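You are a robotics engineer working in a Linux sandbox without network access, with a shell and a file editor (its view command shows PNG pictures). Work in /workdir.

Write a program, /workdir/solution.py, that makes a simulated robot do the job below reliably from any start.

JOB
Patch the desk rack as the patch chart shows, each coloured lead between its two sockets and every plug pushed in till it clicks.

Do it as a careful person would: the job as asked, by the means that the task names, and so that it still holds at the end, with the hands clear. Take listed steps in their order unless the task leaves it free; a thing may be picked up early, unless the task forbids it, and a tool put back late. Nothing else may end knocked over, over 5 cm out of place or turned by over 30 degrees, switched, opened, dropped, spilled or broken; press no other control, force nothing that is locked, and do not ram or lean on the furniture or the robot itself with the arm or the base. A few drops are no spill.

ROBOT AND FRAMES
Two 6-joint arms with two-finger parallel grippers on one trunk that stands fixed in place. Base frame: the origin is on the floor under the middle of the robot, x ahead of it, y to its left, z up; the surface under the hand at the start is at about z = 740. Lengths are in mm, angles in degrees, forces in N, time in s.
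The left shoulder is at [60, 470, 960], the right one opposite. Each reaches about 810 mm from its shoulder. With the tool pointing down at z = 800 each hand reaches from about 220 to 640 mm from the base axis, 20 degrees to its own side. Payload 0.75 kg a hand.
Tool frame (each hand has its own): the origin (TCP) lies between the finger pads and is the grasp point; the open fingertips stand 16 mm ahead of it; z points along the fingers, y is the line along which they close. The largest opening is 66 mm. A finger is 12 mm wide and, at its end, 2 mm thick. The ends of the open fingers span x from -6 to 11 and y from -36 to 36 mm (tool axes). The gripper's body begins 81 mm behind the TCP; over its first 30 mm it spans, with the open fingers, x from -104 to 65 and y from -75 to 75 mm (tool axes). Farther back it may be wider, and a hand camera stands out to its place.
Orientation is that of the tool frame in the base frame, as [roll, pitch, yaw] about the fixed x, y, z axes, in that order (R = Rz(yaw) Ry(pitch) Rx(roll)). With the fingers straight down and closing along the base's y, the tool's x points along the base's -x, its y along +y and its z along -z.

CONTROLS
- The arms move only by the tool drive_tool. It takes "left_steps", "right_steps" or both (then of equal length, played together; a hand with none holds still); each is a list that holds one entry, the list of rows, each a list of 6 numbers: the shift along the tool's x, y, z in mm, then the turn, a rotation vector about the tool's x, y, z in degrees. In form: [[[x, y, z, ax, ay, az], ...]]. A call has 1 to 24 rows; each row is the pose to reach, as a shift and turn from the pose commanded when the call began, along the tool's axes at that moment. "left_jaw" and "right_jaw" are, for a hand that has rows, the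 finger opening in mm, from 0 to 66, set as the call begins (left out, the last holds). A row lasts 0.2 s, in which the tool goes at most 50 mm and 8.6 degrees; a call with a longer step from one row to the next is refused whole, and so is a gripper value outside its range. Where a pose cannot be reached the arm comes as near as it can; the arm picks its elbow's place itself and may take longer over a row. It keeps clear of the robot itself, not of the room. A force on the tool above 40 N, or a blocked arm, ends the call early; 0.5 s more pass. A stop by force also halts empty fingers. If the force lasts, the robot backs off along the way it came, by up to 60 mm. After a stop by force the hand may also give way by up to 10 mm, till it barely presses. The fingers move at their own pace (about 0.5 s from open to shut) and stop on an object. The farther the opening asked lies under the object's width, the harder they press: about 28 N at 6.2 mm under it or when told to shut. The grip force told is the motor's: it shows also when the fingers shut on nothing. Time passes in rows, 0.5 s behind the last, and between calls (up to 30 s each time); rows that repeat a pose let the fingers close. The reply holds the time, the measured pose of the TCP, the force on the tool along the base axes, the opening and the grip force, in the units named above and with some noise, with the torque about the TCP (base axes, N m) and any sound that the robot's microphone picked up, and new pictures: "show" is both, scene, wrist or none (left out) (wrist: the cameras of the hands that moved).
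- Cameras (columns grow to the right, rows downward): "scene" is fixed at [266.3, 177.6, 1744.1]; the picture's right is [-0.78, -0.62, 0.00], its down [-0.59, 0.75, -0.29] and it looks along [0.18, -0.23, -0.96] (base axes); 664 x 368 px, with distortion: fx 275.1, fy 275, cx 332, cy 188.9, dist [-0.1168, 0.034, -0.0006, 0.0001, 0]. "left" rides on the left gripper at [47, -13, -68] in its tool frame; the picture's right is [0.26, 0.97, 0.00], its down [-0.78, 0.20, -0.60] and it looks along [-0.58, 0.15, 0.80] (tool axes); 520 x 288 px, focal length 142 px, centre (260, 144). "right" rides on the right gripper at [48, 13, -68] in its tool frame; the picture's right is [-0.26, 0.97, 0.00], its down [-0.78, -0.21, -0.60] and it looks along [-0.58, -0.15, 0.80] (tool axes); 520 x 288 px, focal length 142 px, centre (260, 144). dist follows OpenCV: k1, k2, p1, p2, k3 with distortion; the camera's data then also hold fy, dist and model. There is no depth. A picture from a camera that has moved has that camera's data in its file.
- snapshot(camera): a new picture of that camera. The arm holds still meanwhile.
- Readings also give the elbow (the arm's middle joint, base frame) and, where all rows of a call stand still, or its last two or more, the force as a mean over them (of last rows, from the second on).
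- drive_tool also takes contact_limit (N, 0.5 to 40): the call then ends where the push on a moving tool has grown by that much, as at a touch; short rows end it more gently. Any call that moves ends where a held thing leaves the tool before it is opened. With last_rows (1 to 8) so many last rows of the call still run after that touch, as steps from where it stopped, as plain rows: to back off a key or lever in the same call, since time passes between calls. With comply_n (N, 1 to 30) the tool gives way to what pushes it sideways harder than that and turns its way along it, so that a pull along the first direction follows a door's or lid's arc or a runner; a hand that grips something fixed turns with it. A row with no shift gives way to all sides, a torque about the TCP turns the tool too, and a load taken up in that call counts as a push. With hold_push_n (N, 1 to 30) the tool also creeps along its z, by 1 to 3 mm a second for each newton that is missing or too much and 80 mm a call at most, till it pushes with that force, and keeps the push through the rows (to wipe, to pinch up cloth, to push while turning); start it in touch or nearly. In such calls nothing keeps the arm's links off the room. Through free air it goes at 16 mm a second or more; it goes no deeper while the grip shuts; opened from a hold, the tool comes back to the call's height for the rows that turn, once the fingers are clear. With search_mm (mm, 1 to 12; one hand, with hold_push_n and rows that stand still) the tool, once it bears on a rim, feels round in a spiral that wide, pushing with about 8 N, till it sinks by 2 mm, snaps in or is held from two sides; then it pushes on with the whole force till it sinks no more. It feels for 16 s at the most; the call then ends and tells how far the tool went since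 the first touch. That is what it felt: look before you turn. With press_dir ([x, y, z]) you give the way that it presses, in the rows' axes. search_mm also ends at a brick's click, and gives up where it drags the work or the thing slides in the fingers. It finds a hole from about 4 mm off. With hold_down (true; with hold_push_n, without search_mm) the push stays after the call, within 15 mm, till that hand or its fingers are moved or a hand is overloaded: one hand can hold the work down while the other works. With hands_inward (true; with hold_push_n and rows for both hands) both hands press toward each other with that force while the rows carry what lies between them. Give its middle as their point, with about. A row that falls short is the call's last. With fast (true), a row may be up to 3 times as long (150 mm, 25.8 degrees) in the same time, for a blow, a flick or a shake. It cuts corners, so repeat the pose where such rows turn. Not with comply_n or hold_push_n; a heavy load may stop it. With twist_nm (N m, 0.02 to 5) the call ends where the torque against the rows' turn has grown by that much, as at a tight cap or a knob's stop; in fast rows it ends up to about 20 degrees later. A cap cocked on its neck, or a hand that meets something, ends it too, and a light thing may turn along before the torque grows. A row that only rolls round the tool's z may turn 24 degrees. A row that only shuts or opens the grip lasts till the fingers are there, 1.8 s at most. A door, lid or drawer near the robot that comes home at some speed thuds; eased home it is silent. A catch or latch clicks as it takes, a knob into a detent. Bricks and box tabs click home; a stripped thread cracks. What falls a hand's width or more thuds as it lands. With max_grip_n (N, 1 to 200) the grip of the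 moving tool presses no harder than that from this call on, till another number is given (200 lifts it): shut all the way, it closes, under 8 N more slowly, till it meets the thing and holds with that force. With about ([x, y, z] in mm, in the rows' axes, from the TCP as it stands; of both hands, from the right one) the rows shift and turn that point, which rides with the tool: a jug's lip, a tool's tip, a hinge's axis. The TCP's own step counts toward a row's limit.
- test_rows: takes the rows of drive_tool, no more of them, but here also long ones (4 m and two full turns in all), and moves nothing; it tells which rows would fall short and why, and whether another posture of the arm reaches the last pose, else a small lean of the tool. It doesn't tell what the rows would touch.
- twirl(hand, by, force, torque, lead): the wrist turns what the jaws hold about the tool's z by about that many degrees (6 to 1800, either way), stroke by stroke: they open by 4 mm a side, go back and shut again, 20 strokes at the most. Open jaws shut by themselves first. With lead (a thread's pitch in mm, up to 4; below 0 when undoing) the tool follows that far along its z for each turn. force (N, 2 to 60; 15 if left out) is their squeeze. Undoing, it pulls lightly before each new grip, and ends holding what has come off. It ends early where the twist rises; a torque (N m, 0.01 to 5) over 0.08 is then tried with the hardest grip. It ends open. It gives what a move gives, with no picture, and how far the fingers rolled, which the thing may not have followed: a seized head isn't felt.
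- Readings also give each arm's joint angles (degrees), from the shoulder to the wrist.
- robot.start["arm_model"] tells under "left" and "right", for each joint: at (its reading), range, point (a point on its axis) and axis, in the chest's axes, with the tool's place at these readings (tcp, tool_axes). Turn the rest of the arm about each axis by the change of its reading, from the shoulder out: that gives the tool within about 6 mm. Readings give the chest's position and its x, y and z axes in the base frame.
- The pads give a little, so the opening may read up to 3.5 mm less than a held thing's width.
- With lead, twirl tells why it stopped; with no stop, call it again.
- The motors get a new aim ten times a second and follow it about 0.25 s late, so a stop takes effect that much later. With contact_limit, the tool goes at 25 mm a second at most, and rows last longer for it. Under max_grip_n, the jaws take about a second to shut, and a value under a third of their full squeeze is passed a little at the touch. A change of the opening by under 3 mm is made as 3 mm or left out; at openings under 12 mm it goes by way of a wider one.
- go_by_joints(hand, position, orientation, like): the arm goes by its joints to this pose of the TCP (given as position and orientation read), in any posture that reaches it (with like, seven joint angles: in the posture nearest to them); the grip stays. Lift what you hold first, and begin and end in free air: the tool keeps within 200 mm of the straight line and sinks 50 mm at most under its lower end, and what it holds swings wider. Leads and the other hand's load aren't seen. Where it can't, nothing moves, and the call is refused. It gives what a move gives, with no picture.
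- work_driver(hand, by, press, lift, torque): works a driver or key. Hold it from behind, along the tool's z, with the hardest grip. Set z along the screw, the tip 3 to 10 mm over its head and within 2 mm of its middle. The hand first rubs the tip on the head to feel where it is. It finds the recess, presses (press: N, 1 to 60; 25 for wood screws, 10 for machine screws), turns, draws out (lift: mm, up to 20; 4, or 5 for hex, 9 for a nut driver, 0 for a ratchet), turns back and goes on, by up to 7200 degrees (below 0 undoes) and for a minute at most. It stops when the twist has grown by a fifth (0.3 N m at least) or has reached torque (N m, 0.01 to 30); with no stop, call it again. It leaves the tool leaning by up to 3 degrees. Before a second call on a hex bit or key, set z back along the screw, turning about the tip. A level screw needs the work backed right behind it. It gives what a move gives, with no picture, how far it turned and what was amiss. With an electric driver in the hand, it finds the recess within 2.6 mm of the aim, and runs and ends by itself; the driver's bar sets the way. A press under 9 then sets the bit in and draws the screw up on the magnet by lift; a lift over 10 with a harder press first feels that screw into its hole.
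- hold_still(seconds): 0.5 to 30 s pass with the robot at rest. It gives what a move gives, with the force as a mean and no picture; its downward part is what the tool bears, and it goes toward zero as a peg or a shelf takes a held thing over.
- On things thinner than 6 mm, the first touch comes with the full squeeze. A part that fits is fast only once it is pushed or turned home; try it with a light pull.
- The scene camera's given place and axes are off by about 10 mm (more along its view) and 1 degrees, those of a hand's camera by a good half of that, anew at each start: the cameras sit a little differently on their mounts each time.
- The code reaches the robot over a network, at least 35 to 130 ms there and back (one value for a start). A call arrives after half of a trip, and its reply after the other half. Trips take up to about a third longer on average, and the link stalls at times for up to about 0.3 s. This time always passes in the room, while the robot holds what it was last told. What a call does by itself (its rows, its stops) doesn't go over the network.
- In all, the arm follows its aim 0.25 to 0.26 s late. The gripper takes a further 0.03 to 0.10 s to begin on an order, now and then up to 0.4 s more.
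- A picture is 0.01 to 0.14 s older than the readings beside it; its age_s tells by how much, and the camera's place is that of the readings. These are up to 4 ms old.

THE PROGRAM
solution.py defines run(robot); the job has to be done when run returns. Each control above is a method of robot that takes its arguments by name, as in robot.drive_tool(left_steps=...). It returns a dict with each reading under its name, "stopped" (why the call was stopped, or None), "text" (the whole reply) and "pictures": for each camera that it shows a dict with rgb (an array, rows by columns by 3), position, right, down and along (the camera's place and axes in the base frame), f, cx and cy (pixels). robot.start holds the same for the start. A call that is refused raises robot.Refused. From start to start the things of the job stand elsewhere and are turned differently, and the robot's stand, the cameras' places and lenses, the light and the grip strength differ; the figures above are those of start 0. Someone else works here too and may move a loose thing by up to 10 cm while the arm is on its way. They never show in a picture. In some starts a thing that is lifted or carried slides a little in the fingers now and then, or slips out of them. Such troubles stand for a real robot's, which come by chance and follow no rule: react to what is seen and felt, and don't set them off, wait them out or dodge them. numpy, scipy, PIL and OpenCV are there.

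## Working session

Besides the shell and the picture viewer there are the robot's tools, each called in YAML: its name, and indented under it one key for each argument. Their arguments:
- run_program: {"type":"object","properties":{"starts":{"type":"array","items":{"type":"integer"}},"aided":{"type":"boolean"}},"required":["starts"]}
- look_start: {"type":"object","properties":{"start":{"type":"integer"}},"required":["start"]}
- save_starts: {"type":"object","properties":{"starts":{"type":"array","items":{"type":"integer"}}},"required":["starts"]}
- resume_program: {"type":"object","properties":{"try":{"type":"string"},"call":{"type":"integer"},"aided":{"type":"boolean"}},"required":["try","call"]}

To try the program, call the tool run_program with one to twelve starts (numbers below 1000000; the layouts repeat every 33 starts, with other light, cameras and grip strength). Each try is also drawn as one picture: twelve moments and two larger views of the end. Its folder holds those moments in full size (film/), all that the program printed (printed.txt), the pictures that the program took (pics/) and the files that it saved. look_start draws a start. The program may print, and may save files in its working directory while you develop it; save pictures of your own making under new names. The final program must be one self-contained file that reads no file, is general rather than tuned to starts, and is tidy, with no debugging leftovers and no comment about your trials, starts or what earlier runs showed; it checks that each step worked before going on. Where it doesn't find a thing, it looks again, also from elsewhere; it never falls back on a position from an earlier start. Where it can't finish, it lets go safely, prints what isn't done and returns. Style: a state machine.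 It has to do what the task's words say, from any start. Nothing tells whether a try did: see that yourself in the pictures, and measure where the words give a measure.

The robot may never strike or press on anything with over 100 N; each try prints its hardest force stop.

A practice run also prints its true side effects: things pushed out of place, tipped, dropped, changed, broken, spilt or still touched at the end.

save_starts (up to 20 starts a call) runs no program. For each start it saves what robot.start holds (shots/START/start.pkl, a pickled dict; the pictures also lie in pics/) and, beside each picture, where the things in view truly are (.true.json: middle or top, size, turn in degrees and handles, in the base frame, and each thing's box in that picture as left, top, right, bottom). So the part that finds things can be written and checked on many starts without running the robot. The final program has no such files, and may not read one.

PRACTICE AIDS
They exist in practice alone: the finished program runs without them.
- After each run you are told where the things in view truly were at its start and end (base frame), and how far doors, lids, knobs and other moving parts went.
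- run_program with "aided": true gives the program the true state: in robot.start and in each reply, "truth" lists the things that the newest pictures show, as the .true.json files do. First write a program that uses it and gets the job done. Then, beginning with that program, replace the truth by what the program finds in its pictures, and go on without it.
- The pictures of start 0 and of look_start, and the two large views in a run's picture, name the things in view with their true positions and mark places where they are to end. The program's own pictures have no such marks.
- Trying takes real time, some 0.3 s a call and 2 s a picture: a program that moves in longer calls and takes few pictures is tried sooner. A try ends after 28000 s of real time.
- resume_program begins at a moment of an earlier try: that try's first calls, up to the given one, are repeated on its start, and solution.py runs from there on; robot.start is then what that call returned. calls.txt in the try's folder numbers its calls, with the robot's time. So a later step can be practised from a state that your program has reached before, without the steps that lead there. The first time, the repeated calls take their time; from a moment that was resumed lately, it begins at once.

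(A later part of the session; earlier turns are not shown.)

```bash
cd /workdir && cat src/g_kinematics.py src/h_errors.py src/i_arm.py
```

```text
# ---------------------------------------------------------------- the arms' kinematics

JOINTS = [0, 1, 3, 4, 5, 6]
HOPELESS = 100.0        # the cost of what can't be done
FLANGE = np.array([[0.0, 0, 1], [0, 1, 0], [-1, 0, 0]])


def tool_axes(yaw=0.0, lean=30.0, roll=0.0):
    """Fingers down and leaning forward along the heading, the camera on top, rolled about the heading."""
    return rot(yaw * Z) @ rot(roll * X) @ rot(-lean * Y) @ np.diag([1.0, -1, -1])


class Kinematics:
    """A shoulder that turns and nods, an elbow and a three-axis wrist; the right arm mirrors the left."""

    def __init__(self, start, hand):
        model = start["arm_model"][hand]
        chest = Pose(start["chest position"], np.array(start["chest axes"]).T)
        shoulder, elbow, wrist, tcp = chest([model["point"][1], model["point"][3], model["point"][5], model["tcp"]])
        self.side = 1.0 if hand == "left" else -1.0
        self.mirror = np.diag([1.0, self.side, 1.0])
        self.shoulder = shoulder
        self.upper, self.fore, self.palm = np.linalg.norm([elbow - shoulder, wrist - elbow, tcp - wrist], axis=1)
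        self.crook = np.degrees(np.arccos((elbow - shoulder)[2] / self.upper)) - model["at"][1]
        self.low, self.high = np.array(model["range"])[JOINTS].T

    def chain(self, q):
        """The tool's pose, and each joint's axis and a point on it."""
        turn = rot(-q[0] * Z)
        elbow = self.upper * turn @ rot((q[1] + self.crook) * Y) @ Z
        fore = turn @ rot((q[1] + q[2] - 90) * Y)
        wrist = elbow + self.fore * fore[:, 0]
        twist = fore @ rot(-q[3] * X)
        palm = twist @ rot(q[4] * Y)
        tool = self.mirror @ palm @ rot(-q[5] * X) @ FLANGE @ self.mirror
        axes = self.side * np.array([-Z, turn[:, 1], turn[:, 1], -fore[:, 0], twist[:, 1], -palm[:, 0]]) @ self.mirror
        points = np.array([0 * Z, 0 * Z, elbow, wrist, wrist, wrist]) @ self.mirror + self.shoulder
        return Pose(points[-1] + self.palm * tool[:, 2], tool), axes, points

    def pose(self, q):
        return self.chain(q)[0]

    def jacobian(self, q, point=None):
        """Shift (mm) of a point on the tool and turn (degrees) for each degree of each joint."""
        pose, axes, points = self.chain(q)
        lever = (pose.p if point is None else point) - points
        return np.vstack([np.radians(np.cross(axes, lever)).T, axes.T])

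    def solve(self, pose, bent=1):
        """Joint angles for a pose with the wrist bent to the given side, or None if it is out of reach."""
        wrist = self.mirror @ (pose.p - self.palm * pose.R[:, 2] - self.shoulder)
        span = np.linalg.norm(wrist)
        if span >= self.upper + self.fore:
            return None
        at_shoulder = np.degrees(np.arccos((self.upper ** 2 + span ** 2 - self.fore ** 2) / (2 * self.upper * span)))
        bend = np.degrees(np.arccos((span ** 2 - self.upper ** 2 - self.fore ** 2) / (2 * self.upper * self.fore)))
        q = np.array([np.degrees(np.arctan2(-wrist[1], wrist[0])),
                      np.degrees(np.arccos(wrist[2] / span)) - at_shoulder - self.crook, bend + self.crook, 0, 0, 0])
        fore = rot(-q[0] * Z) @ rot((q[1] + q[2] - 90) * Y)
        rest = fore.T @ self.mirror @ pose.R @ self.mirror @ FLANGE.T
        q[3] = -np.degrees(np.arctan2(bent * rest[1, 0], -bent * rest[2, 0]))
        q[4] = bent * np.degrees(np.arccos(np.clip(rest[0, 0], -1, 1)))
        last = (rot(-q[3] * X) @ rot(q[4] * Y)).T @ rest
        q[5] = -np.degrees(np.arctan2(last[2, 1], last[1, 1]))
        return q

    def strain(self, q):
        """How ill a posture suits fine work: a stretched elbow, a straight or twisted wrist, a joint near its stop."""
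        bend, twist = q[2] - self.crook, q[3] + q[5]
        beyond = max(17 - bend, *(self.low + 8 - q), *(q - self.high + 8), -290 - twist, twist + 20)
        if beyond > 0:
            return HOPELESS + beyond
        return (max(40 - bend, 0) / 16) ** 2 + (max(22 - abs(q[4]), 0) / 14) ** 2 + (q[3] / 130) ** 4

    def least_step(self, q, point, step, weight):
        """The smallest change of the joints that about gives a weighted step of the tool at a point."""
        jacobian = self.jacobian(q, point) * weight[:, None]
        return np.linalg.solve(jacobian.T @ jacobian + np.eye(6), jacobian.T @ (step * weight))

    def follow(self, pose, q):
        """Joint angles near q for a pose; close to the straight wrist, it gives up a little orientation."""
        start, q = np.array(q, float), np.array(q, float)
        weight = np.array([1, 1, 1, 2, 2, 2.0])
        for _ in range(12):
            jacobian = self.jacobian(q) * weight[:, None]
            error = pose.minus(self.pose(q)) * weight
            step = np.linalg.solve(jacobian.T @ jacobian + 2e-3 * np.eye(6), jacobian.T @ error + 2e-3 * (start - q))
            q = np.clip(q + step * min(1.0, 20.0 / (np.abs(step).max() + 1e-9)), self.low + 3, self.high - 3)
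            if np.abs(step).max() < 0.005:
                break
        return q

    def place(self, point, q):
        """Joint angles that bring the TCP to a point with the wrist's angles as in q."""
        q = np.array(q, float)
        for _ in range(12):
            jacobian = self.jacobian(q)[:3, :3]
            step = np.linalg.solve(jacobian.T @ jacobian + 0.05 * np.eye(3), jacobian.T @ (point - self.pose(q).p))
            q[:3] += step * min(1.0, 15.0 / (np.abs(step).max() + 1e-9))
            q[2] = max(q[2], self.crook + 8)
            if np.abs(step).max() < 0.005:
                break
        return q



class Errors:
    """What lies between an arm's readings and where its tool is in the desk frame: a Kalman filter.

    Its state holds the shoulder's misplacement, each joint's offset, sag and passing error, and the
    hand's misplacement on the wrist."""

    BASE, OFFSET, SAG, PASSING, HAND = slice(0, 6), slice(6, 12), slice(12, 18), slice(18, 24), slice(24, 30)
    PASSING_SPREAD = np.array([0.06, 0.06, 0.1, 0.25, 0.15, 0.15])

    def __init__(self, kinematics, origin, spread):
        self.kinematics = kinematics
        self.origin = np.array(origin, float)
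        self.state = np.zeros(30)
        self.cover = np.diag(np.r_[[spread] * 3, 0.2, 0.2, 0.2, 1, 1, 1, 3, 3, 3, 0.01, 0.3, 0.3, 0.3, 0.3, 0.3,
                                   self.PASSING_SPREAD, 1, 1, 1, 0.5, 0.5, 0.5] ** 2)
        self.last = None

    def joints(self, q, state):
        pose, axes, points = self.kinematics.chain(q)
        mass = pose([10, 0, -110])
        lever = np.cross(axes, mass - points)[:, 2] / np.array([1, 400, 300, 100, 100, 100])
        return q + state[self.OFFSET] + state[self.SAG] * lever + state[self.PASSING]

    def base(self, state):
        """The base frame's pose in the desk frame."""
        shoulder = Pose(self.kinematics.shoulder)
        return shoulder.moved(state[self.BASE]).shifted(-self.origin) @ shoulder.inv()

    def tool(self, q, state=None):
        """The tool's true pose in the desk frame at these readings."""
        state = self.state if state is None else state
        return self.base(state) @ self.kinematics.pose(self.joints(q, state)) @ Pose(0 * Z).moved(state[self.HAND])

    def arrive(self, q):
        """Let the passing errors fade with the way the joints have come."""
        if self.last is not None:
            keep = np.ones(30)
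            keep[self.PASSING] = 0.95 * np.exp(-np.linalg.norm(q - self.last) / 60.0)
            self.state *= keep
            self.cover *= np.outer(keep, keep)
            self.cover[self.PASSING, self.PASSING] += np.diag((1 - keep[self.PASSING] ** 2) * self.PASSING_SPREAD ** 2)
        self.last = np.array(q)

    def expect(self, q, mount):
        """The camera's pose, its covariance, and its slope with respect to the state."""
        camera = self.tool(q) @ mount
        slope = np.stack([(self.tool(q, self.state + 0.01 * e) @ mount).minus(camera) * 100 for e in np.eye(30)], 1)
        return camera, slope @ self.cover @ slope.T + np.diag([0.25, 0.25, 0.25, 0.08, 0.08, 0.08]) ** 2, slope

    def learn(self, expected, seen, after):
        """Take in the camera's pose and covariance as they are after looking at the rack."""
        camera, before, slope = expected
        gain = self.cover @ slope.T @ np.linalg.inv(before)
        self.state = self.state + gain @ seen.minus(camera)
        self.cover = self.cover - gain @ (before - after) @ gain.T


# ---------------------------------------------------------------- one arm

FRICTION = np.array([0.2, 0.95, 0.4, 0.45, 0.25, 0.45])     # half the band in which a joint sticks, degrees
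SAG = np.array([0.0, 0.5, 0.1, 0.0, 0.1, 0.0])              # how far a joint hangs beyond its command, degrees
STIFFNESS = np.array([2.5, 6.0, 6.0, 1.5, 2.5, 0.5])        # N m a degree


class Interrupted(Exception):
    """A move ended before its last row, or there is no way to make it."""


class Arm:
    """Moves in the desk frame. The joints stick and sag, so each command leads its aim by a learnt amount."""

    def __init__(self, robot, hand):
        self.robot, self.hand = robot, hand
        self.kinematics = Kinematics(robot.start, hand)
        self.side = self.kinematics.side
        self.take(robot.start)
        droop = self.q[[1, 2, 4]].sum() - 180.0
        self.command = self.q - np.array([self.q[0] - self.q[5], 0.7 * droop, 0.15 * droop, self.q[3], 0.15 * droop, 0])
        self.bias, self.band = -SAG, FRICTION
        self.mount = self.errors = None
        self.clicked = self.sees_rack = False

    def take(self, reply):
        self.reply = reply
        self.reading = Pose(reply[self.hand + "_position"], Rotation.from_euler(
            "xyz", reply[self.hand + "_orientation"], degrees=True).as_matrix())
        self.q = self.kinematics.follow(self.reading, np.array(reply[self.hand + "_joint angles"])[JOINTS])
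        self.width = reply[self.hand + "_gripper_width"]
        self.force = np.array(reply[self.hand + "_ft_force"])
        self.pictures = dict(reply.get("pictures") or {})

    @property
    def tool(self):
        return self.errors.tool(self.q)

    def posture(self, pose):
        """The strain of the best posture for a pose of the tool, and roughly its readings."""
        ideal = self.errors.base(self.errors.state).inv() @ pose
        best = np.inf, None
        for bent in (1, -1):
            q = self.kinematics.solve(ideal, bent)
            if q is None:
                break
            q -= self.errors.state[Errors.OFFSET]
            best = min(best, (self.kinematics.strain(q), q), key=lambda entry: entry[0])
        return best

    def joints_for(self, pose, q):
        """Readings close to given ones at which the tool truly is at a pose."""
        for _ in range(3):
            q = self.kinematics.follow(self.kinematics.pose(q) @ self.errors.tool(q).inv() @ pose, q)
        return q

    def play(self, commands, jaw=None, show=False):
        """Send joint commands as rows, split where a step is too long for one."""
        path = [self.command]
        for q in commands:
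            step = self.kinematics.pose(q).minus(self.kinematics.pose(path[-1]))
            parts = int(max(np.linalg.norm(step[:3]) / 44, np.linalg.norm(step[3:]) / 7.6)) + 1
            path += list(np.linspace(path[-1], q, parts + 1)[1:])
        for first in range(1, len(path), 24):
            part = path[first:first + 24]
            origin = self.kinematics.pose(self.command).inv()
            rows = [(origin @ self.kinematics.pose(q)).minus(Pose(0 * Z)).tolist() for q in part]
            arguments = {self.hand + "_steps": [rows]}
            if jaw is not None:
                arguments[self.hand + "_jaw"] = float(jaw)
            if show and first + 24 >= len(path):
                arguments["show"] = "wrist"
            try:
                self.take(self.robot.drive_tool(**arguments))
            except self.robot.Refused as refusal:
                raise Interrupted(str(refusal))
            self.command = part[-1]
            self.clicked |= any(word in line for line in self.reply["text"].splitlines() if "heard" in line
                                for word in ("snap", "click"))
            if self.reply["stopped"] or "out of reach" in self.reply["text"]:
                self.command, self.bias = self.q, -SAG
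                raise Interrupted(self.reply["stopped"] or "out of reach")

    def relax(self, jaw=None, rows=3, show=False):
        """Stay put with the motors slack."""
        self.play([self.q + self.bias] * rows, jaw, show)

    def glide(self, path, jaw=None, show=False, learn=True):
        """Go along a joint path with the friction made up for, ease into its end, and leave the motors slack."""
        start, end = self.q, path[-1]
        before = path[-2] if len(path) > 1 else start
        if np.abs(end - before).max() > 1.0:
            path = path[:-1] + [end + share * (before - end) for share in (0.35, 0.1, 0.0)]
        at, way, commands = start, np.zeros(6), []
        for q in path:
            moving = np.abs(q - at) > 0.025
            way, at = np.where(moving, np.sign(q - at), way), np.where(moving, q, at)
            commands.append(q + self.bias + way * self.band)
        self.play(commands + [commands[-1]] * 2 + [end + self.bias], jaw, show)
        if learn:
            short = self.kinematics.least_step(end, self.reading.p, self.kinematics.pose(end).minus(self.reading),
                                               np.array([1, 1, 1, 3, 3, 3]))
            stuck = (np.abs(self.q - start) < 0.03) & (np.abs(end - start) > 0.04)
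            short = (np.clip(short, -0.5, 0.5) + 0.06 * way * stuck) * np.abs(way)
            self.bias = self.bias + 0.45 * short
            self.band = np.clip(self.band + 0.25 * short * way, 0.3 * FRICTION, 2.0 * FRICTION)

    def route(self, start, end, pace=35.0):
        """A joint path on which the TCP goes straight while the wrist's joints turn evenly."""
        a, b = self.kinematics.pose(start).p, self.kinematics.pose(end).p
        count = int(max(np.linalg.norm(b - a) / pace, np.abs(end - start).max() / 7)) + 1
        return [self.kinematics.place(a + (b - a) * t, start + (end - start) * t)
                for t in np.arange(1, count + 1) / count]

    def lines(self, q, poses, pace):
        """A joint path from q on which the tool goes in straight lines through some poses."""
        path = [q]
        for pose in poses:
            origin = self.errors.tool(path[-1])
            step = pose.minus(origin)
            count = int(max(np.linalg.norm(step[:3]), 3 * np.linalg.norm(step[3:])) / pace) + 1
            for t in np.arange(1, count + 1) / count:
                path.append(self.joints_for(origin.moved(t * step), path[-1]))
        return path[1:]

    def go(self, pose, *onward, work=None, jaw=None, show=False, pace=35.0):
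        """Go through free air to a pose and straight on, in the posture that suits the pose of the work to come."""
        q = self.posture(work or pose)[1]
        if q is None:
            raise Interrupted("out of reach")
        q = self.lines(self.joints_for(work or pose, q), [pose], 15.0)[-1]
        self.glide(self.route(self.q, q, pace) + [q] * len(onward) + self.lines(q, onward, 9.0), jaw, show)

    def slide(self, *poses, pace=10.0, jaw=None, show=False, learn=True):
        """Go in straight lines through some poses."""
        self.glide(self.lines(self.q, poses, pace), jaw, show, learn)

    def settle(self, pose, point, weight, within, tries=4):
        """Nudge the joints till a point of the tool is where the pose has it, each axis counted by its weight."""
        for left in range(tries, -1, -1):
            step = np.r_[pose(point) - self.tool(point), pose.minus(self.tool)[3:]]
            off = np.linalg.norm(step[:3] * weight)
            if off < within or not left:
                return off
            self.glide([self.q + self.kinematics.least_step(self.q, self.reading(point), step, np.r_[weight, 1, 1, 1])])

    def press(self, pose, point, force):
        """Hold a pose while pushing toward the rack through a point of the tool, making up for the joints' give."""
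        q = self.joints_for(pose, self.q)
        way = np.sign(self.joints_for(pose.shifted(3 * X), q) - q)
        torque = force * np.degrees(self.kinematics.jacobian(q, self.kinematics.pose(q)(point))[0]) / 1000
        self.play([q + self.bias + way * self.band + torque / STIFFNESS] * 3)

    def picture(self):
        """The hand camera's picture of this moment."""
        if self.hand not in self.pictures:
            self.play([self.command], show=True)
        return Picture(self.pictures.pop(self.hand))

    def calibrate_mount(self, picture):
        """Find where the camera truly sits from a picture of the open fingers. Returns whether that worked."""
        self.mount, share = fit_mount(picture, self.reading.inv() @ picture.pose, self.width)
        return share > 0.75

    def look(self, picture=None):
        """Take a picture, and learn from the rack in it where the hand truly is."""
        picture = picture or self.picture()
        picture.block_fingers(self.mount)
        self.errors.arrive(self.q)
        expected = self.errors.expect(self.q, self.mount)
        seen, after, value, share = track_rack(picture, *expected[:2])
        self.sees_rack = value > 12 and share > 0.2
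        if self.sees_rack:
            self.errors.learn(expected, seen, after)
        picture.camera = self.tool @ self.mount
        return picture
```

```bash
cd /workdir && cat src/j_grips.py src/k_plan.py
```

```text
# ---------------------------------------------------------------- grips

OPENING = 24.0
GRIP_PLACES = {42.0: 0.0, 49.0: 0.15, 57.0: 0.4, 66.0: 0.6, 72.0: 1.0}     # behind the tip, with their costs
AWKWARD = 5.0       # the cost from which on a plug is better laid down and taken anew
BURIED = 3.0        # the cost of what is in the way from which on a plug is first pulled out by its cable

# Lean and turn of the hand, and their cost; a grip that costs AWKWARD or more can't push a plug in.
GRIP_STYLES = ((30, 0, 0.0), (24, 0, 0.2), (10, 0, AWKWARD), (10, 180, AWKWARD + 1))

# The pose is the tool's, in the frame of what it takes.
Grip = namedtuple("Grip", "cost obstruction arm pose behind handy")


def hand_points(opening):
    """Points on and between the fingers and on the gripper's body, in the tool frame."""
    fingers = [(x, share * (opening / 2 + 1.9 + 0.4 * t), 16 - t)
               for t in (0, 8, 16, 26, 38, 50) for x in (-1.2 - 0.35 * t, 3.5 - 0.07 * t, 8.5 + 0.21 * t)
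               for share in np.linspace(-1, 1, 13)]
    body = [*product((-104, -75), (-25, -8, 8, 25), (-81, -111)), *product((-20, 20), (-75, -55, 55, 75), [-81]),
            *product([65], (-30, 30), [-68])]
    return np.array(fingers + body, float)


HAND_POINTS = hand_points(OPENING)


def intrusion(points, filled, margin):
    """How far points reach into a margin round the plugs in these sockets and their stiff cable ends, or under them."""
    x, y, z = points.T
    depths = [np.minimum(np.minimum(radius - np.abs(y - SOCKETS[socket, 1]), radius + SOCKETS[socket, 2] - z), x + length)
              for socket in filled for radius, length in ((6.5, 60.0), (3.0, 98.0))]
    return max(np.max(depths) + margin, 0.0) if depths else 0.0


def crowding(tool, filled):
    """The cost of a tool pose for coming close to plugs in their sockets, to the rack or to the desk."""
    points = tool(HAND_POINTS)
    x, _, z = points.T
    if np.minimum(x + 5, RACK_TOP + 5 - z).max() > 0 or z[HAND_POINTS[:, 2] < -60].min() < 10:
        return HOPELESS
    depth = intrusion(points, filled, 4.0)
    return (depth / 3) ** 2 + 20 * (depth > 5.5)


def grip_pose(behind, lean, roll=0.0, turn=0.0):
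    """The tool's pose in the frame of a plug that lies on the desk, with the open fingertips just off the desk."""
    axes = tool_axes(turn, lean, roll)
    lowest = (HAND_POINTS[HAND_POINTS[:, 2] == 16] @ axes.T)[:, 2].min()
    reach = (0.3 - PLUG_HEIGHT - lowest) / np.cos(np.radians(roll))
    contact = np.array([3.0, 0, (reach + 3.0 * np.sin(np.radians(lean))) / np.cos(np.radians(lean))])
    return Pose(-behind * X - axes @ contact, axes)


def off_desk(tool):
    """The tool's pose, raised if need be till the fingertips clear the desk."""
    return tool.shifted(max(0.3 - tool(HAND_POINTS)[:, 2].min(), 0) * Z)


def as_held(plug, centred=False):
    """A plug's pose in the tool frame, rolled about its own axis till its y lies along the line of the jaws."""
    keep = np.array([1, not centred, 1])
    axis = unit(plug.R[:, 0] * keep)
    up = unit(np.cross(axis, -Y * np.sign(axis[0])))
    return Pose(plug.p * keep, np.stack([axis, np.cross(up, axis), up], 1))


def bite(held):
    """How far the fingertips reach past the axis of a held plug."""
    return -held.inv()([(-1.2, 0, 16), (8.5, 0, 16)])[:, 2].min()


def best_roll(arm, held, socket, filled):
    """The least cost of pushing a held plug home in a socket, and the roll about its axis that has it."""
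    options = []
    for roll in -arm.side * np.array([0, -10, 10, 18, 26, 33, 40]):
        tool = in_socket(socket, HOME_DEPTH + 1, roll) @ held.inv()
        options.append((arm.posture(tool)[0] + crowding(tool, set(filled) - {socket}) + (roll / 32) ** 2, roll))
    return min(options)


def way_up(tool, held, filled):
    """The least shift along the desk after which the hand and its plug can rise freely."""
    body = (tool @ held)(-np.arange(0, 100, 5)[:, None] * X)

    def cost(shift):
        return (max(body[:, 0].max() + shift[0] + 18, 0) ** 2 / 9 + (intrusion(body + shift, filled, 10.0) / 2) ** 2
                + crowding(tool.shifted(shift), filled) + np.hypot(shift[0], 1.5 * shift[1]) / 25)

    return min(np.array(list(product(range(0, -101, -5), (0, -8, 8, -16, 16), [0]))), key=cost)


def clutter(pictures, points, colours, own=None):
    """How surely a lead of these colours covers each point, in the picture that shows it freest.

    own gives the colour of the lead that is to be taken, and points along its part that doesn't count."""
    values = [np.full(len(points), np.nan)]
    for picture in pictures:
        uv = picture.project(picture.camera, points)
        value = {name: picture.paint_at(PAINT[name], uv) for name in colours}
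        if own and own[0] in value:
            sight = unit(points - picture.camera.p)
            off = np.linalg.norm(np.cross(own[1][:, None] - picture.camera.p, sight), axis=-1).min(0)
            value[own[0]] = value[own[0]] * (off > 9.5)
        values.append(np.where(picture.free(uv, 0), sum(value.values()), np.nan))
    values = np.fmin.reduce(values)
    return np.maximum(np.where(np.isnan(values), 0.0, values) - 0.3, 0).mean()


def patch(xs, half_width, z):
    return np.array(list(product(xs, np.arange(-half_width, half_width + 0.1, 1.5), [z])))


def hindrance(pictures, place, own, raised, snags):
    """The cost of a grip for what lies where the fingertips go, what hangs where the fingers lean, and grips that failed."""
    below = clutter(pictures, place(patch(np.arange(-8, 8.1, 2), 15, -1.5)), LEAD_COLOURS, own)
    above = clutter(pictures, place(patch(np.arange(-26, 0, 2), 18, 17)), raised, own)
    return 25 * below + 15 * above + 3.5 * sum(np.exp(-(np.linalg.norm(place.p - snag) / 11) ** 2) for snag in snags)


def grips_at(arm, thing, behind, obstruction, filled):
    """For each style, the best grip that far behind the origin of a thing."""
    for lean, turn, extra in GRIP_STYLES:
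        grips = []
        for roll in (0, -7, 7, -13, 13):
            pose = grip_pose(behind, lean, roll, turn)
            in_the_way = min(obstruction + crowding(thing @ pose, filled), 2.5 * BURIED)
            cost = arm.posture(thing @ pose)[0] + (roll / 11) ** 2 + extra + GRIP_PLACES.get(behind, 0) + in_the_way
            grips.append(Grip(cost, in_the_way, arm, pose, behind, extra < AWKWARD))
        yield min(grips, key=lambda grip: grip.cost)


def plug_grips(arm, pictures, colour, plug, filled, snags):
    """The ways for an arm to take a plug; filled gives the colours in the sockets."""
    own = colour, plug(-np.arange(0, 125, 4)[:, None] * X)
    across = clutter(pictures, plug(patch(np.arange(-88, 0, 2), 3, 4)), [name for name in LEAD_COLOURS if name != colour])
    grips = []
    for behind in GRIP_PLACES:
        obstruction = 70 * across + hindrance(pictures, plug @ Pose(-behind * X), own, set(filled.values()), snags)
        grips += grips_at(arm, plug, behind, obstruction, filled)
    return grips


def trace_cable(picture, colour, plug):
    """Points 8 mm apart along the cable that leaves a plug, as far as it lies on the desk, and how surely each shows."""
    bends = np.radians([-20, -10, 0, 10, 20])
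    paths = plug([[(-88.0, y, 0)] for y in (-6, -3, 0, 3, 6)]) * [1, 1, 0] + 3 * Z
    angles, scores = np.full(5, np.radians(yaw_of(plug) + 180)), -0.3 * np.abs(np.arange(-2, 3))
    for _ in range(17):
        angles = (angles[:, None] + bends).ravel()
        paths = np.repeat(paths, len(bends), 0)
        ends = paths[:, -1] + 8 * np.stack([np.cos(angles), np.sin(angles), 0 * angles], 1)
        paths = np.concatenate([paths, ends[:, None]], 1)
        uv = picture.project(picture.camera, ends)
        shows = sample(cv2.blur(picture.paints[PAINT[colour]], (3, 3)), uv) * picture.free(uv, 0)
        scores = (scores[:, None] - 2.5 * bends ** 2).ravel() + shows
        keep = np.argsort(-scores)[:400]
        paths, angles, scores = paths[keep], angles[keep], scores[keep]
    uv = picture.project(picture.camera, paths[0])
    return paths[0], picture.paint_at(PAINT[colour], uv) * picture.free(uv, 0)


def cable_grip(arm, picture, colour, plug, filled, snags):
    """The tool's pose for taking a plug's cable at a free place, or None."""
    points, shows = trace_cable(picture, colour, plug)
    best = HOPELESS / 4, None
    for k in range(2, len(points) - 2):
        along = points[k - 1] - points[k + 1]
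        place = Pose([*points[k, :2], PLUG_HEIGHT], rot(np.degrees(np.arctan2(along[1], along[0])) * Z))
        if shows[k - 1:k + 2].mean() > 0.6 and place.p[0] > DESK_FRONT + 55:
            obstruction = hindrance([picture], place, (colour, points), set(filled.values()), snags)
            for grip in grips_at(arm, place, 0.0, obstruction, filled):
                cost = 0.3 * grip.cost + grip.obstruction + k / 8
                best = min(best, (cost, place @ grip.pose), key=lambda entry: entry[0])
    return best[1]


def way_out(picture, tool, colour, plug, filled):
    """The pull on a cable after which its plug, trailing behind, lies freest."""
    middle = plug(-50 * X)
    distance = np.linalg.norm(tool.p - middle)
    others = [name for name in LEAD_COLOURS if name != colour]

    def cost(pull):
        end = tool.p + pull
        axis = unit(middle - end) * [1, 1, 0]
        after = Pose([*(end + (distance + 50) * axis)[:2], PLUG_HEIGHT], rot(np.degrees(np.arctan2(axis[1], axis[0])) * Z))
        way = np.linspace(tool.p, end, 10)[:, None] * [1, 1, 0] + patch([0], 12, 5)
        return (sum(3 * np.exp(-((after(-55 * X)[1] - SOCKETS[s, 1]) / 30) ** 2) for s in filled)
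                + 25 * clutter([picture], after(patch(np.arange(-85, 0, 4), 12, 0)), others)
                + 25 * clutter([picture], way.reshape(-1, 3), others) + crowding(tool.shifted(pull), filled)
                + max(DESK_FRONT + 25 - end[0], 0) / 5 + max(after.p[0] - plug.p[0] + 45, 0) / 10
                + 1 - unit(pull) @ unit(tool.p - middle))

    return min((length * heading(yaw) for length in (50, 70, 90) for yaw in range(90, 271, 15)), key=cost)


# ---------------------------------------------------------------- the order of work

def find_loose(pictures, colour, count, phantoms):
    """The likeliest plugs of a colour in some pictures, less likely where none was found on a closer look."""
    found = []
    for picture in pictures:
        for likeness, plug in find_plugs(picture, colour):
            found.append((likeness - 0.2 * sum(same_place(plug, other) for other in phantoms), level(plug)))
    plugs = []
    for likeness, plug in sorted(found, key=lambda entry: -entry[0]):
        if likeness > 0.4 and not any(overlap(plug, other) for other in plugs):
            plugs.append(plug)
    return plugs[:count]


def overlap(plug, other):
    middle = other.inv()(plug(-52 * X)) + 52 * X
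    return abs(middle[0]) < 32 and abs(middle[1]) < 10


def same_place(plug, other):
    return np.linalg.norm(plug.p - other.p) < 15 and plug.R[:, 0] @ other.R[:, 0] > 0.9


def lying_at(y, x=-60.0, yaw=0.0):
    """A plug on the desk with its tip at x and the middle of its barrel at y."""
    return Pose([x, y + 55 * heading(yaw)[1], PLUG_HEIGHT], rot(yaw * Z))


def free_spot(arm, pictures, colour, plug, held, y, filled):
    """The tool's pose for laying a held plug on a clear part of the desk about y along the rack, or None."""
    own = colour, plug(-np.arange(0, 160, 5)[:, None] * X)
    best = HOPELESS, None
    for x, aside, yaw in product((-55, -80, -110), (0, -10, 10, -25, 25), (0, -15, 15, -45, 45, -80, 80)):
        spot = lying_at(y + aside, x, yaw)
        cost = abs(x + 55) / 100 + abs(aside) / 25 + abs(yaw) / 30
        if cost < best[0]:
            cost += 25 * clutter(pictures, spot(patch(np.arange(-80, 1, 8), 18, -1.5)), LEAD_COLOURS, own)
            cost += sum(4 * np.exp(-((y + aside - SOCKETS[s, 1]) / 27) ** 2) for s in filled)
        for roll in (0, -10, 10, -20, 20) if cost < best[0] else ():
            tool = off_desk(spot @ Pose(0 * Z, rot(roll * X)) @ held.inv())
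            best = min(best, (cost + arm.posture(tool)[0] + crowding(tool, filled) + (roll / 25) ** 2, tool),
                       key=lambda entry: entry[0])
    return best[1]


# A plug, for the planner: the middle and half the extent of its barrel along the rack, each arm's cost of
# taking it, and its socket once it is in one.
End = namedtuple("End", "colour y half taking socket")


class Planner:
    """Finds the order in which no plug comes to lie under another, no lead is twisted and none is hooked.

    It reckons along the rack alone. A plug in the way of a socket is first parked somewhere else."""

    PARKING, TWIST, HOOK = 1.5, 6.0, 9.0

    def __init__(self, arms, chart):
        self.arms, self.chart = arms, chart
        self.span = {colour: np.ptp([SOCKETS[s, 1] for s in chart if chart[s] == colour]) for colour in chart.values()}

    @lru_cache(None)
    def taking(self, y):
        return tuple(min(grip.cost for grip in grips_at(arm, lying_at(y), 49.0, 0.0, {})) for arm in self.arms)

    @lru_cache(None)
    def pushing(self, socket, neighbours):
        return tuple(best_roll(arm, as_held(grip_pose(49.0, 30).inv()), socket, neighbours)[0] for arm in self.arms)

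    @staticmethod
    def covering(end, ends):
        """The cost of taking a loose plug, for the plugs that are over it or close beside it."""
        cost = 0.0
        for other in ends:
            gap = max(abs(end.y - other.y) - end.half - other.half, 0.0)
            if gap < 70 and other is not end:
                cost += 2.5 * exp(-(gap / 15) ** 2) if other.socket is None else 8 * exp(-(gap / 27) ** 2)
        return cost

    def shift(self, ends, k, y, socket=None):
        """What it costs to carry plug k to y, apart from the arm's strain, and how the plugs lie then."""
        end, after = ends[k], list(ends)
        cost = self.covering(end, ends)
        after[k] = End(end.colour, y, 0.0, self.taking(round(y / 20) * 20), socket)
        for j, other in enumerate(ends):
            passed = (other.y - end.y) * (other.y - y) < 0
            if j != k and other.colour == end.colour:
                cost += self.TWIST * passed
                if other.socket is None:
                    far = abs(y - other.y)
                    drawn = 0.2 * max(far - 150, 0) + 0.7 * max(far - 290, 0) - 12 * (far < 130 and socket is not None)
                    after[j] = other._replace(y=other.y + (drawn if y > other.y else -drawn), half=max(other.half, far / 14))
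                    cost += (max(far - 220, 0) / 90) ** 2
            elif passed:
                under = any(mate.colour == other.colour and (mate.y - end.y) * (other.y - end.y) < 0 for mate in ends)
                cost += 0.15 if not under else self.HOOK if self.span[other.colour] > self.span[end.colour] else 0.8
        return cost, tuple(after)

    def parkings(self, ends, k, spots):
        """Ways to park plug k, its partner going ahead where that is in the way: cost, outcome and first step."""
        for y in spots:
            cost, after, steps = 0.0, ends, [(k, y)]
            side = 1 if y > ends[k].y else -1
            for j, other in enumerate(ends):
                if j != k and other.colour == ends[k].colour and other.socket is None:
                    if 0 < side * (other.y - ends[k].y) < side * (y - ends[k].y) + 36:
                        steps.insert(0, (j, y + 50 * side))
            if abs(steps[0][1]) < SEAMS[0] + 60:
                for j, spot in steps:
                    extra, outcome = self.shift(after, j, spot)
                    cost += self.PARKING + extra + min(a + 0.5 * b for a, b in zip(after[j].taking, outcome[j].taking))
                    after = outcome
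                yield cost, after, steps[0]

    def seatings(self, ends, k, socket):
        """Ways to get plug k into a socket: cost, outcome and first step (a plug, and its spot if it is to be parked)."""
        lane = SOCKETS[socket, 1]
        pushing = self.pushing(socket, tuple(sorted(
            end.socket for end in ends if end.socket is not None and abs(end.socket - socket) == 1)))

        def strain(end):
            return min(a + b for a, b in zip(end.taking, pushing))

        ways = [(0.0, ends, None)]
        for j, other in enumerate(ends):
            if j != k and other.socket is None and abs(other.y - lane) - other.half < 44:
                spots = lane + np.array([-150, -100, -52, 52, 100])
            elif j == k and strain(other) > min(pushing) + self.PARKING + 1:
                spots = other.y + np.array([-90, -45, 0, 45, 90])
            else:
                continue
            ways += [(cost + extra, after, first or step) for cost, before, first in ways
                     for extra, after, step in self.parkings(before, j, spots.tolist())]
            ways = sorted(ways, key=lambda way: way[0])[:8]
        for cost, before, first in ways:
            extra, after = self.shift(before, k, lane, socket)
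            yield cost + extra + min(strain(before[k]), 20.0), after, first or (k, None)

    def first_step(self, ends, wanted):
        """The plug to be moved first, its socket and, if it is only to be parked, its spot; None if nothing can be done."""
        plans = [(0.0, tuple(ends), None)]
        for level in range(len(ends)):
            outcomes = defaultdict(list)
            for cost, before, first in plans:
                filled = {end.socket for end in before}
                for (k, end), socket in product(enumerate(before), wanted):
                    if end.socket is None and socket not in filled and self.chart[socket] == end.colour:
                        for extra, after, step in self.seatings(before, k, socket):
                            total = cost + extra * 0.98 ** level
                            ahead = sum(self.covering(end, after) for end in after if end.socket is None)
                            outcomes[frozenset(filled | {socket})].append((total + ahead, total, after, first or step))
            if not outcomes:
                break
            ranked = sorted((plan for group in outcomes.values() for plan in sorted(group, key=lambda plan: plan[0])[:3]),
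                            key=lambda plan: plan[0])
            plans = [plan[1:] for plan in ranked[:120]]
        _, after, first = plans[0]
        if first is None:
            return None
        k, spot = first
        sockets = [after[k].socket] + [s for s in self.chart if self.chart[s] == after[k].colour]
        return k, next(s for s in sockets if s is not None), spot
```

```bash
cd /workdir && cat src/m_job.py
```

```text
# ---------------------------------------------------------------- the job

DESK_HEIGHT = 740.0
CARRY_HEIGHT = 56.0
PATIENCE = 9            # setbacks after which a socket is given up
MOST_STATES = 600

# Places of the TCP for looking: x from the rack's face, y from the robot's middle toward the arm's own side,
# height over the desk, then the tool's yaw and lean.
RACK_VIEWS = ((-190, 250, 210, 0, 60), (-110, 70, 150, 0, 50), (-130, 170, 110, 0, 42), (-100, 300, 120, 0, 45),
              (-160, 130, 170, 0, 55))
CHART_VIEWS = ((0, 150, 305, 0, 88), (-10, 70, 305, 0, 88), (-20, 240, 315, 0, 86), (-50, 130, 330, 0, 85))
DESK_VIEWS = ((-205, 280, 185, -12, 34), (-170, 110, 130, -12, 30), (-250, 300, 200, -12, 22), (-90, 200, 160, 10, 30))
ASIDE = (-205, 420, 200, 0, 34)

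# Aims round a socket's middle (y, z), tried one after another while the tip bears on the rim.
AIMS = ((0, 0), (0, 0), (0, -2.2), (0, 2.2), (2.2, 0), (-2.2, 0))


class Job:
    """The state machine: each state is a method that returns the next state, or None at the end."""

    def __init__(self, robot):
        self.robot = robot
        self.arms = [Arm(robot, hand) for hand in HANDS]
        self.scene = Picture(robot.start["pictures"]["scene"])
        self.chart = {}                 # the colour that belongs in each socket
        self.filled = set()             # sockets with a plug in them
        self.doubtful = set()           # those whose plug is to be looked at
        self.home = set()               # those whose plug was seen to be home since a hand last worked
        self.setbacks = Counter()       # by socket; None counts the others
        self.phantoms = []              # colours and poses of plugs that a closer look didn't bear out
        self.snags = []                 # places where a grip failed
        self.pictures = []              # of the desk, from the latest survey
        self.move = self.held = None    # the move in hand, and its plug's pose in the tool frame
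        self.roll, self.aims = 0.0, list(AIMS)
        self.states = self.stops = 0

    def run(self):
        state = self.find_rack
        while state and self.states < MOST_STATES + 30:
            self.states += 1
            try:
                state = state()
            except (Interrupted, np.linalg.LinAlgError) as why:
                self.stops += 1
                state = self.setback(f"{state.__name__} ended early: {why}", self.recover)
        self.report()

    def setback(self, why, state):
        socket = self.move.socket if self.move else None
        self.setbacks[socket] += 1
        print(why if socket is None else f"{self.chart[socket]} plug for socket {socket + 1}: {why}")
        return state

    def report(self):
        missing = [f"{colour} plug in socket {s + 1}" for s, colour in self.chart.items() if s not in self.home]
        if not self.chart:
            print("Not done: nothing is patched, since the rack or its chart wasn't made out.")
        else:
            print("Not done or not confirmed: " + ", ".join(missing) if missing else "All leads are patched.")

    # ------------------------------------------------------------ getting to know the place

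    def travel(self, arm, x, y, z, yaw, lean, jaw=14, show=False):
        place = [x, arm.side * y - arm.errors.origin[1], z]
        arm.go(Pose(place, tool_axes(arm.side * yaw, lean)), jaw=jaw, show=show)

    def view_from(self, arm, view):
        self.travel(arm, *view, show=True)
        picture = arm.look()
        for socket in self.filled:
            mask_plug(picture, in_socket(socket, HOME_DEPTH), True)
        return picture

    def make_room(self, arm, y):
        """Take the other hand aside if it is near this place along the rack."""
        other = self.arms[arm is self.arms[0]]
        if other.side * (other.tool.p[1] - y) < 230:
            self.travel(other, *ASIDE)

    def find_rack(self):
        """Find the rack in the scene picture, and the hand cameras' true places in their pictures of the fingers."""
        origin = search_rack(self.scene, DESK_HEIGHT)
        camera, _, value, _ = track_rack(self.scene, self.scene.pose.shifted(-origin), np.diag([12, 12, 12, 1, 1, 1]) ** 2)
        origin[:2] = (self.scene.pose @ camera.inv()).p[:2]
        for arm in self.arms:
            arm.errors = Errors(arm.kinematics, origin, 15)
        if value > 18:
            return self.calibrate
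        return self.setback("The rack doesn't show in the scene picture.", self.clear_view)

    def clear_view(self):
        """Take the hands out of the scene camera's way."""
        if self.setbacks[None] > 4:
            return None
        for arm in self.arms:
            arm.glide(arm.route(arm.q, arm.kinematics.place(arm.reading.p + arm.side * 60 * Y + 15 * Z, arm.q)))
        self.scene = Picture(self.robot.snapshot(camera="scene")["pictures"]["scene"])
        return self.find_rack

    def calibrate(self):
        """Let each arm learn its own errors by looking at the rack from several places."""
        for arm in self.arms:
            for shift in (30, 60, 90, None):
                picture = arm.picture()
                if arm.calibrate_mount(picture) or shift is None:
                    break
                arm.slide(arm.tool.shifted(arm.side * shift * Y), jaw=66, show=True)
            arm.look(picture)
        for arm in self.arms:
            self.travel(arm, -200, 330, 230, 0, 30, jaw=66)
        for arm in self.arms:
            sightings = 0
            for view in RACK_VIEWS:
                if sightings < 3:
                    self.view_from(arm, view)
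                    sightings += arm.sees_rack
            self.view_from(arm, DESK_VIEWS[0])
            if sightings < 2:
                return self.setback(f"The {arm.hand} hand's camera doesn't make out the rack.", self.clear_view)
        return self.survey if self.chart else self.read_chart

    def read_chart(self):
        """Look at the chart with one hand after the other, till every dot is clear."""
        odds = 0.0
        for view, arm in product(CHART_VIEWS, self.arms):
            x, y, *rest = view
            odds = odds + read_dots(self.view_from(arm, (x, y + arm.side * arm.errors.origin[1], *rest)))
            self.view_from(arm, DESK_VIEWS[0])
            self.chart = chart_from(odds) or {}
            if self.chart:
                return self.survey
        return self.finish

    def survey(self):
        """Find the plugs that still lie on the desk and choose the next move."""
        self.move, self.stops = None, 0
        wanted = [s for s in self.chart if s not in self.filled and self.setbacks[s] < PATIENCE]
        if self.states > MOST_STATES:
            return self.finish
        if self.doubtful or not wanted:
            self.doubtful = self.doubtful or {s for s in self.filled - self.home if self.setbacks[s] < PATIENCE}
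            return self.inspect if self.doubtful else self.finish
        needed = Counter(self.chart[s] for s in self.chart if s not in self.filled)
        self.pictures = [self.view_from(arm, DESK_VIEWS[0]) for arm in self.arms]
        for view in DESK_VIEWS[1:] + (None,):
            loose = [(colour, plug) for colour, count in needed.items() for plug in find_loose(
                self.pictures, colour, count, [pose for name, pose in self.phantoms if name == colour])]
            if len(loose) == sum(needed.values()) or view is None:
                break
            for arm in self.arms:
                self.pictures.append(self.view_from(arm, view))
                self.travel(arm, *DESK_VIEWS[0])
        moves = {(k, socket): best_move(self.arms, self.pictures, colour, plug, socket, self.filled, self.snags)
                 for k, (colour, plug) in enumerate(loose) for socket in wanted if self.chart[socket] == colour}
        moves = {key: move._replace(cost=move.cost + 0.5 * self.setbacks[move.socket])
                 for key, move in moves.items() if move.arm}
        self.move = first_move(loose, moves, self.chart, self.filled)
        if self.move:
            return self.approach
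        self.setbacks.update(3 * wanted)
        self.phantoms.clear()
        return self.setback("No plug that is still wanted shows where a hand can take it.", self.survey)

    # ------------------------------------------------------------ taking a plug up

    def approach(self):
        """Look at the plug from above it, and settle the grip on what that shows."""
        move, arm = self.move, self.move.arm
        tool = move.plug @ move.grip
        self.make_room(arm, max(tool.p[1], SOCKETS[move.socket, 1], key=lambda y: -arm.side * y))
        arm.go(tool.shifted(55 * Z), work=tool, jaw=66, show=True)
        picture = arm.look()
        seen = locate_plug(picture, move.plug, move.colour)
        if seen is None:
            self.phantoms.append((move.colour, move.plug))
            return self.survey
        self.move = best_move([arm], [picture], move.colour, resting(seen), move.socket, self.filled, self.snags)
        if self.move.arm:
            return self.grasp
        self.snags.append(move.plug(-move.behind * X))
        return self.setback("there is no room for the hand", self.survey)

    def grasp(self):
        """Go down round the plug and shut the fingers."""
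        move, arm = self.move, self.move.arm
        self.home.clear()
        tool = off_desk(move.plug @ move.grip)
        arm.go(tool.shifted(55 * Z), tool.shifted(16 * Z), work=tool, jaw=OPENING, show=True)
        seen = recognise_plug(arm.look(), move.plug, move.colour, [3, 3, 1.5, 0.1, 2, 3])
        if seen.likeness < 0.45 or seen.agreeing < 20:
            return self.miss("it isn't where it was")
        plug = resting(seen.plug)
        tool = off_desk(plug @ move.grip)
        arm.slide(tool.shifted(14 * Z), tool, pace=4, learn=False)
        if arm.tool.p[2] > tool.p[2] + 1.0:
            arm.slide(tool.shifted(-0.7 * Z), learn=False)
        picture = arm.look()
        mask_plug(picture, plug, False)
        seen = recognise_plug(picture, plug, move.colour, [2, 2, 1.2, 0.1, 2, 2])
        held = arm.tool.inv() @ (seen.plug if seen.agreeing > 20 else plug)
        if abs(held(-move.behind * X)[1]) > 6 or bite(as_held(held)) < max(bite(as_held(move.grip.inv())) - 3, 1.5):
            return self.miss("the fingers don't get down round it")
        arm.relax(jaw=0, rows=6)
        if not (2 < arm.width < 8 if move.behind == STUB else 10 < arm.width < 14.5):
            return self.miss(f"the fingers shut to {arm.width} mm")
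        self.held = as_held(held, centred=True)
        self.phantoms.clear()
        return self.drag if move.behind == STUB else self.lift

    def miss(self, why):
        self.snags.append(self.move.plug(-self.move.behind * X))
        return self.setback(why, self.withdraw)

    def drag(self):
        """Pull the plug back by its cable, to where the fingers can get at it."""
        arm = self.move.arm
        back = np.clip(arm.tool(self.held.p)[0] + 65, 35, 70)
        arm.slide(arm.tool.shifted(2 * Z), arm.tool.shifted(2 * Z - back * X), pace=6, learn=False)
        self.setbacks[self.move.socket] += 1
        return self.withdraw

    def lift(self):
        """Take the plug out from under whatever is above it, and up."""
        arm = self.move.arm
        raised = arm.tool.shifted(4 * Z)
        free = raised.shifted(way_up(arm.tool, self.held, self.filled))
        arm.slide(raised, free, free.shifted((CARRY_HEIGHT - free.p[2] + 10) * Z), pace=9, show=True)
        if not self.see_held():
            return self.setback("it isn't in the fingers", self.withdraw)
        return self.carry if self.move.direct else self.lay_down

    def see_held(self):
        """Measure how the plug sits in the fingers. Returns whether it is there."""
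        arm = self.move.arm
        picture, prior = arm.look(), arm.tool @ self.held
        mask_plug(picture, prior, False)
        seen = recognise_plug(picture, prior, self.move.colour, [3, 0.4, 2, 0.1, 5, 0.7])
        if seen.agreeing < 54:
            wide = recognise_plug(picture, prior, self.move.colour, [10, 0.6, 4, 0.1, 14, 1.5])
            seen = max(seen, wide, key=lambda sighting: sighting.agreeing)
        if seen.likeness > 0.45 and seen.agreeing > 25:
            self.held = as_held(arm.tool.inv() @ seen.plug)
        return 8 < arm.width < 14.5 and seen.likeness > 0.3

    def lay_down(self):
        """Put the plug on a clear part of the desk, from where it is easier to take."""
        arm = self.move.arm
        self.setbacks[self.move.socket] += 1
        tool = free_spot(self.arms, self.pictures, self.move, self.held, self.filled)
        tool = tool or off_desk(level(self.move.plug) @ self.held.inv())
        self.make_room(arm, tool.p[1])
        arm.go(tool.shifted((CARRY_HEIGHT - PLUG_HEIGHT) * Z), work=tool, pace=20)
        arm.slide(tool.shifted(0.7 * Z), pace=7, learn=False)
        return self.withdraw

    def withdraw(self):
        """Open the fingers and take the hand up."""
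        arm = self.move.arm
        self.held = None
        arm.relax(jaw=OPENING, rows=4)
        clear = arm.tool.shifted(-30 * arm.tool.R[:, 2])
        arm.slide(clear, clear.shifted(max(95 - clear.p[2], 0) * Z), pace=12)
        return self.survey

    # ------------------------------------------------------------ plugging it in

    def goal(self, depth):
        """The tool's pose with the held plug's tip that far into the socket."""
        return in_socket(self.move.socket, depth, self.roll).shifted(np.r_[0, self.aims[0]]) @ self.held.inv()

    def tip(self):
        """Where the held plug's tip is, from the mouth of its socket."""
        return self.move.arm.tool(self.held.p) - SOCKETS[self.move.socket]

    def fits(self):
        """Whether the plug is held so that the hand can push it home."""
        tool = self.goal(HOME_DEPTH + 1)
        return crowding(tool, self.filled - {self.move.socket}) + self.move.arm.posture(tool)[0] < 15

    def carry(self):
        """Bring the plug in front of its socket."""
        arm, socket = self.move.arm, self.move.socket
        cost, self.roll = best_roll(arm, self.held, socket, self.filled)
        if cost > AWKWARD + 3:
            return self.lay_down
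        self.aims = list(AIMS)
        above = self.goal(-26).shifted((CARRY_HEIGHT - SOCKETS[socket, 2]) * Z)
        arm.go(above, self.goal(-20), work=self.goal(HOME_DEPTH), pace=20, show=True)
        return self.enter

    def enter(self):
        """Line the tip up with the socket and feed it in."""
        arm = self.move.arm
        for depth in (-11, -4, None):
            if not self.see_held():
                return self.setback("it has left the fingers", self.withdraw)
            if not self.fits():
                return self.back_out
            if depth is not None:
                arm.slide(self.goal(depth), pace=3, show=True)
        arm.settle(self.goal(-2.5), self.held.p, np.array([0.25, 1, 1]), 0.9)
        arm.slide(self.goal(8), pace=2, learn=False)
        return self.push if self.tip()[0] > 5.2 else self.back_out

    def back_out(self):
        """Draw the plug back, to try the next aim or, when none is left, a new grip."""
        arm = self.move.arm
        arm.relax()
        arm.slide(arm.tool.shifted(-max(self.tip()[0] + 18, 0) * X), pace=4, show=True, learn=False)
        self.filled.discard(self.move.socket)
        if len(self.aims) > 1 and self.fits():
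            self.aims.pop(0)
            return self.enter
        arm.slide(arm.tool.shifted(-10 * X + (CARRY_HEIGHT - SOCKETS[0, 2]) * Z))
        return self.setback("it doesn't go in", self.lay_down)

    def push(self):
        """Push harder and harder along the socket's axis till the plug clicks."""
        arm = self.move.arm
        arm.clicked = False
        for force in (5, 9, 13, 16, 18.5, 21, 23.5, 26, 28, 30, 32):
            arm.press(self.goal(min(self.tip()[0] + 1, HOME_DEPTH + 1)), self.held(-self.move.behind * X), force)
            depth = self.tip()[0]
            if arm.clicked or (force >= 18 and depth < 12) or depth > HOME_DEPTH + 3 or arm.force[0] < -32:
                break
        return self.release if arm.clicked or self.tip()[0] > 14 else self.back_out

    def release(self):
        """Let go of the plug and see whether it is home."""
        arm, socket = self.move.arm, self.move.socket
        self.filled.add(socket)
        self.doubtful.add(socket)
        self.held = None
        arm.relax()
        arm.relax(jaw=OPENING, rows=4)
        arm.slide(arm.tool.shifted(-30 * arm.tool.R[:, 2]), pace=8, show=True)
        plug = self.plug_in(arm.look(), socket)
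        if arm.clicked and plug and self.is_home(plug, socket):
            self.doubtful.remove(socket)
        return self.withdraw

    # ------------------------------------------------------------ checking and mending

    def plug_in(self, picture, socket):
        """The plug that a picture shows in a socket, however deep, or None."""
        sightings = [recognise_plug(picture, in_socket(socket, depth), self.chart[socket], spread)
                     for depth, spread in ((HOME_DEPTH - 2, [4, 1, 1, 0.1, 1.5, 1.5]), (12, [6, 2, 2, 0.1, 5, 4]))]
        seen = sightings[sightings[1].agreeing > sightings[0].agreeing + 8]
        there = np.linalg.norm(seen.plug.p[1:] - SOCKETS[socket, 1:]) < 9 and seen.plug.p[0] > SOCKETS[socket, 0]
        return seen.plug if there and seen.likeness > 0.4 and seen.agreeing > 25 else None

    def is_home(self, plug, socket):
        return plug(-40 * X)[0] + 40 - SOCKETS[socket, 0] > HOME_DEPTH - 1.9

    def inspect(self):
        """Look at a plug in its socket: it may be home, want another push, or have come out."""
        socket = min(self.doubtful)
        views = [(arm, Pose([x, SOCKETS[socket, 1] + arm.side * aside, 105], tool_axes(0, 30, -arm.side * roll)), cost)
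                 for arm in self.arms
                 for x, aside, roll, cost in ((-50, 0, 10, 0), (-40, 20, 25, 1), (-65, -20, -10, 1.5), (-60, 40, 35, 2))]
        for arm, pose, _ in sorted(views, key=lambda view: view[0].posture(view[1])[0] + view[2])[:3]:
            self.move = Move(0.0, arm, self.chart[socket], None, None, None, socket, True)
            self.make_room(arm, pose.p[1])
            arm.go(pose, jaw=66, show=True)
            plug = self.plug_in(arm.look(), socket)
            if plug:
                break
        self.doubtful.remove(socket)
        if plug is None:
            self.filled.remove(socket)
            return self.setback("it isn't in its socket", self.survey)
        if not self.is_home(plug, socket):
            self.move = self.move._replace(plug=plug)
            return self.setback("it isn't home", self.regrip if self.setbacks[socket] < PATIENCE else self.survey)
        self.home.add(socket)
        return self.inspect if self.doubtful else self.survey

    def regrip(self):
        """Take a plug that is partly in by the taper at its rear, which can't slip through the fingers."""
        move, behind = self.move, 73.0
        held = as_held(grip_pose(behind, 30).inv())
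        options = [(*best_roll(arm, held, move.socket, self.filled), arm) for arm in self.arms]
        cost, self.roll, arm = min(options, key=lambda option: option[0])
        if cost >= HOPELESS:
            return self.setback("no hand reaches it", self.survey)
        self.travel(move.arm, *DESK_VIEWS[0])
        self.move = move._replace(arm=arm, behind=behind)
        self.make_room(arm, SOCKETS[move.socket, 1])
        self.home.clear()
        plug = move.plug
        for away in (70, 22, 0):
            tool = Pose(plug.p, rot(unrot(plug.R) * [0, 1, 1]) @ rot(self.roll * X)) @ held.inv()
            if away > 50:
                arm.go(tool.shifted(-away * tool.R[:, 2]), work=tool, jaw=OPENING, show=True)
            else:
                arm.slide(tool.shifted(-away * tool.R[:, 2]), pace=6, show=True)
            picture = arm.look()
            mask_plug(picture, plug, False)
            plug = self.plug_in(picture, move.socket) or plug
        arm.relax(jaw=0, rows=6)
        if not 8 < arm.width < 14.5:
            return self.setback(f"the fingers shut to {arm.width} mm", self.withdraw)
        self.held, self.aims = as_held(arm.tool.inv() @ plug, centred=True), list(AIMS)
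        return self.push

    def recover(self):
        """After a move that ended early: bring a plug that is still held to a safe place, or take the hand up."""
        if self.move is None or self.move.arm is None:
            return self.survey if self.chart else self.clear_view
        arm = self.move.arm
        if self.held is None:
            return self.withdraw
        holding = arm.width > 2 and self.stops < 4
        depth, *aside = self.tip()
        if np.linalg.norm(aside) < 12 and depth > -12:
            return self.back_out if holding and depth < 14 else self.release if depth > 0 else self.withdraw
        return self.lay_down if holding else self.withdraw

    def finish(self):
        """Take both hands away from the work."""
        self.move = None
        for arm in self.arms:
            self.travel(arm, *DESK_VIEWS[0])
        return None


def run(robot):
    Job(robot).run()
```

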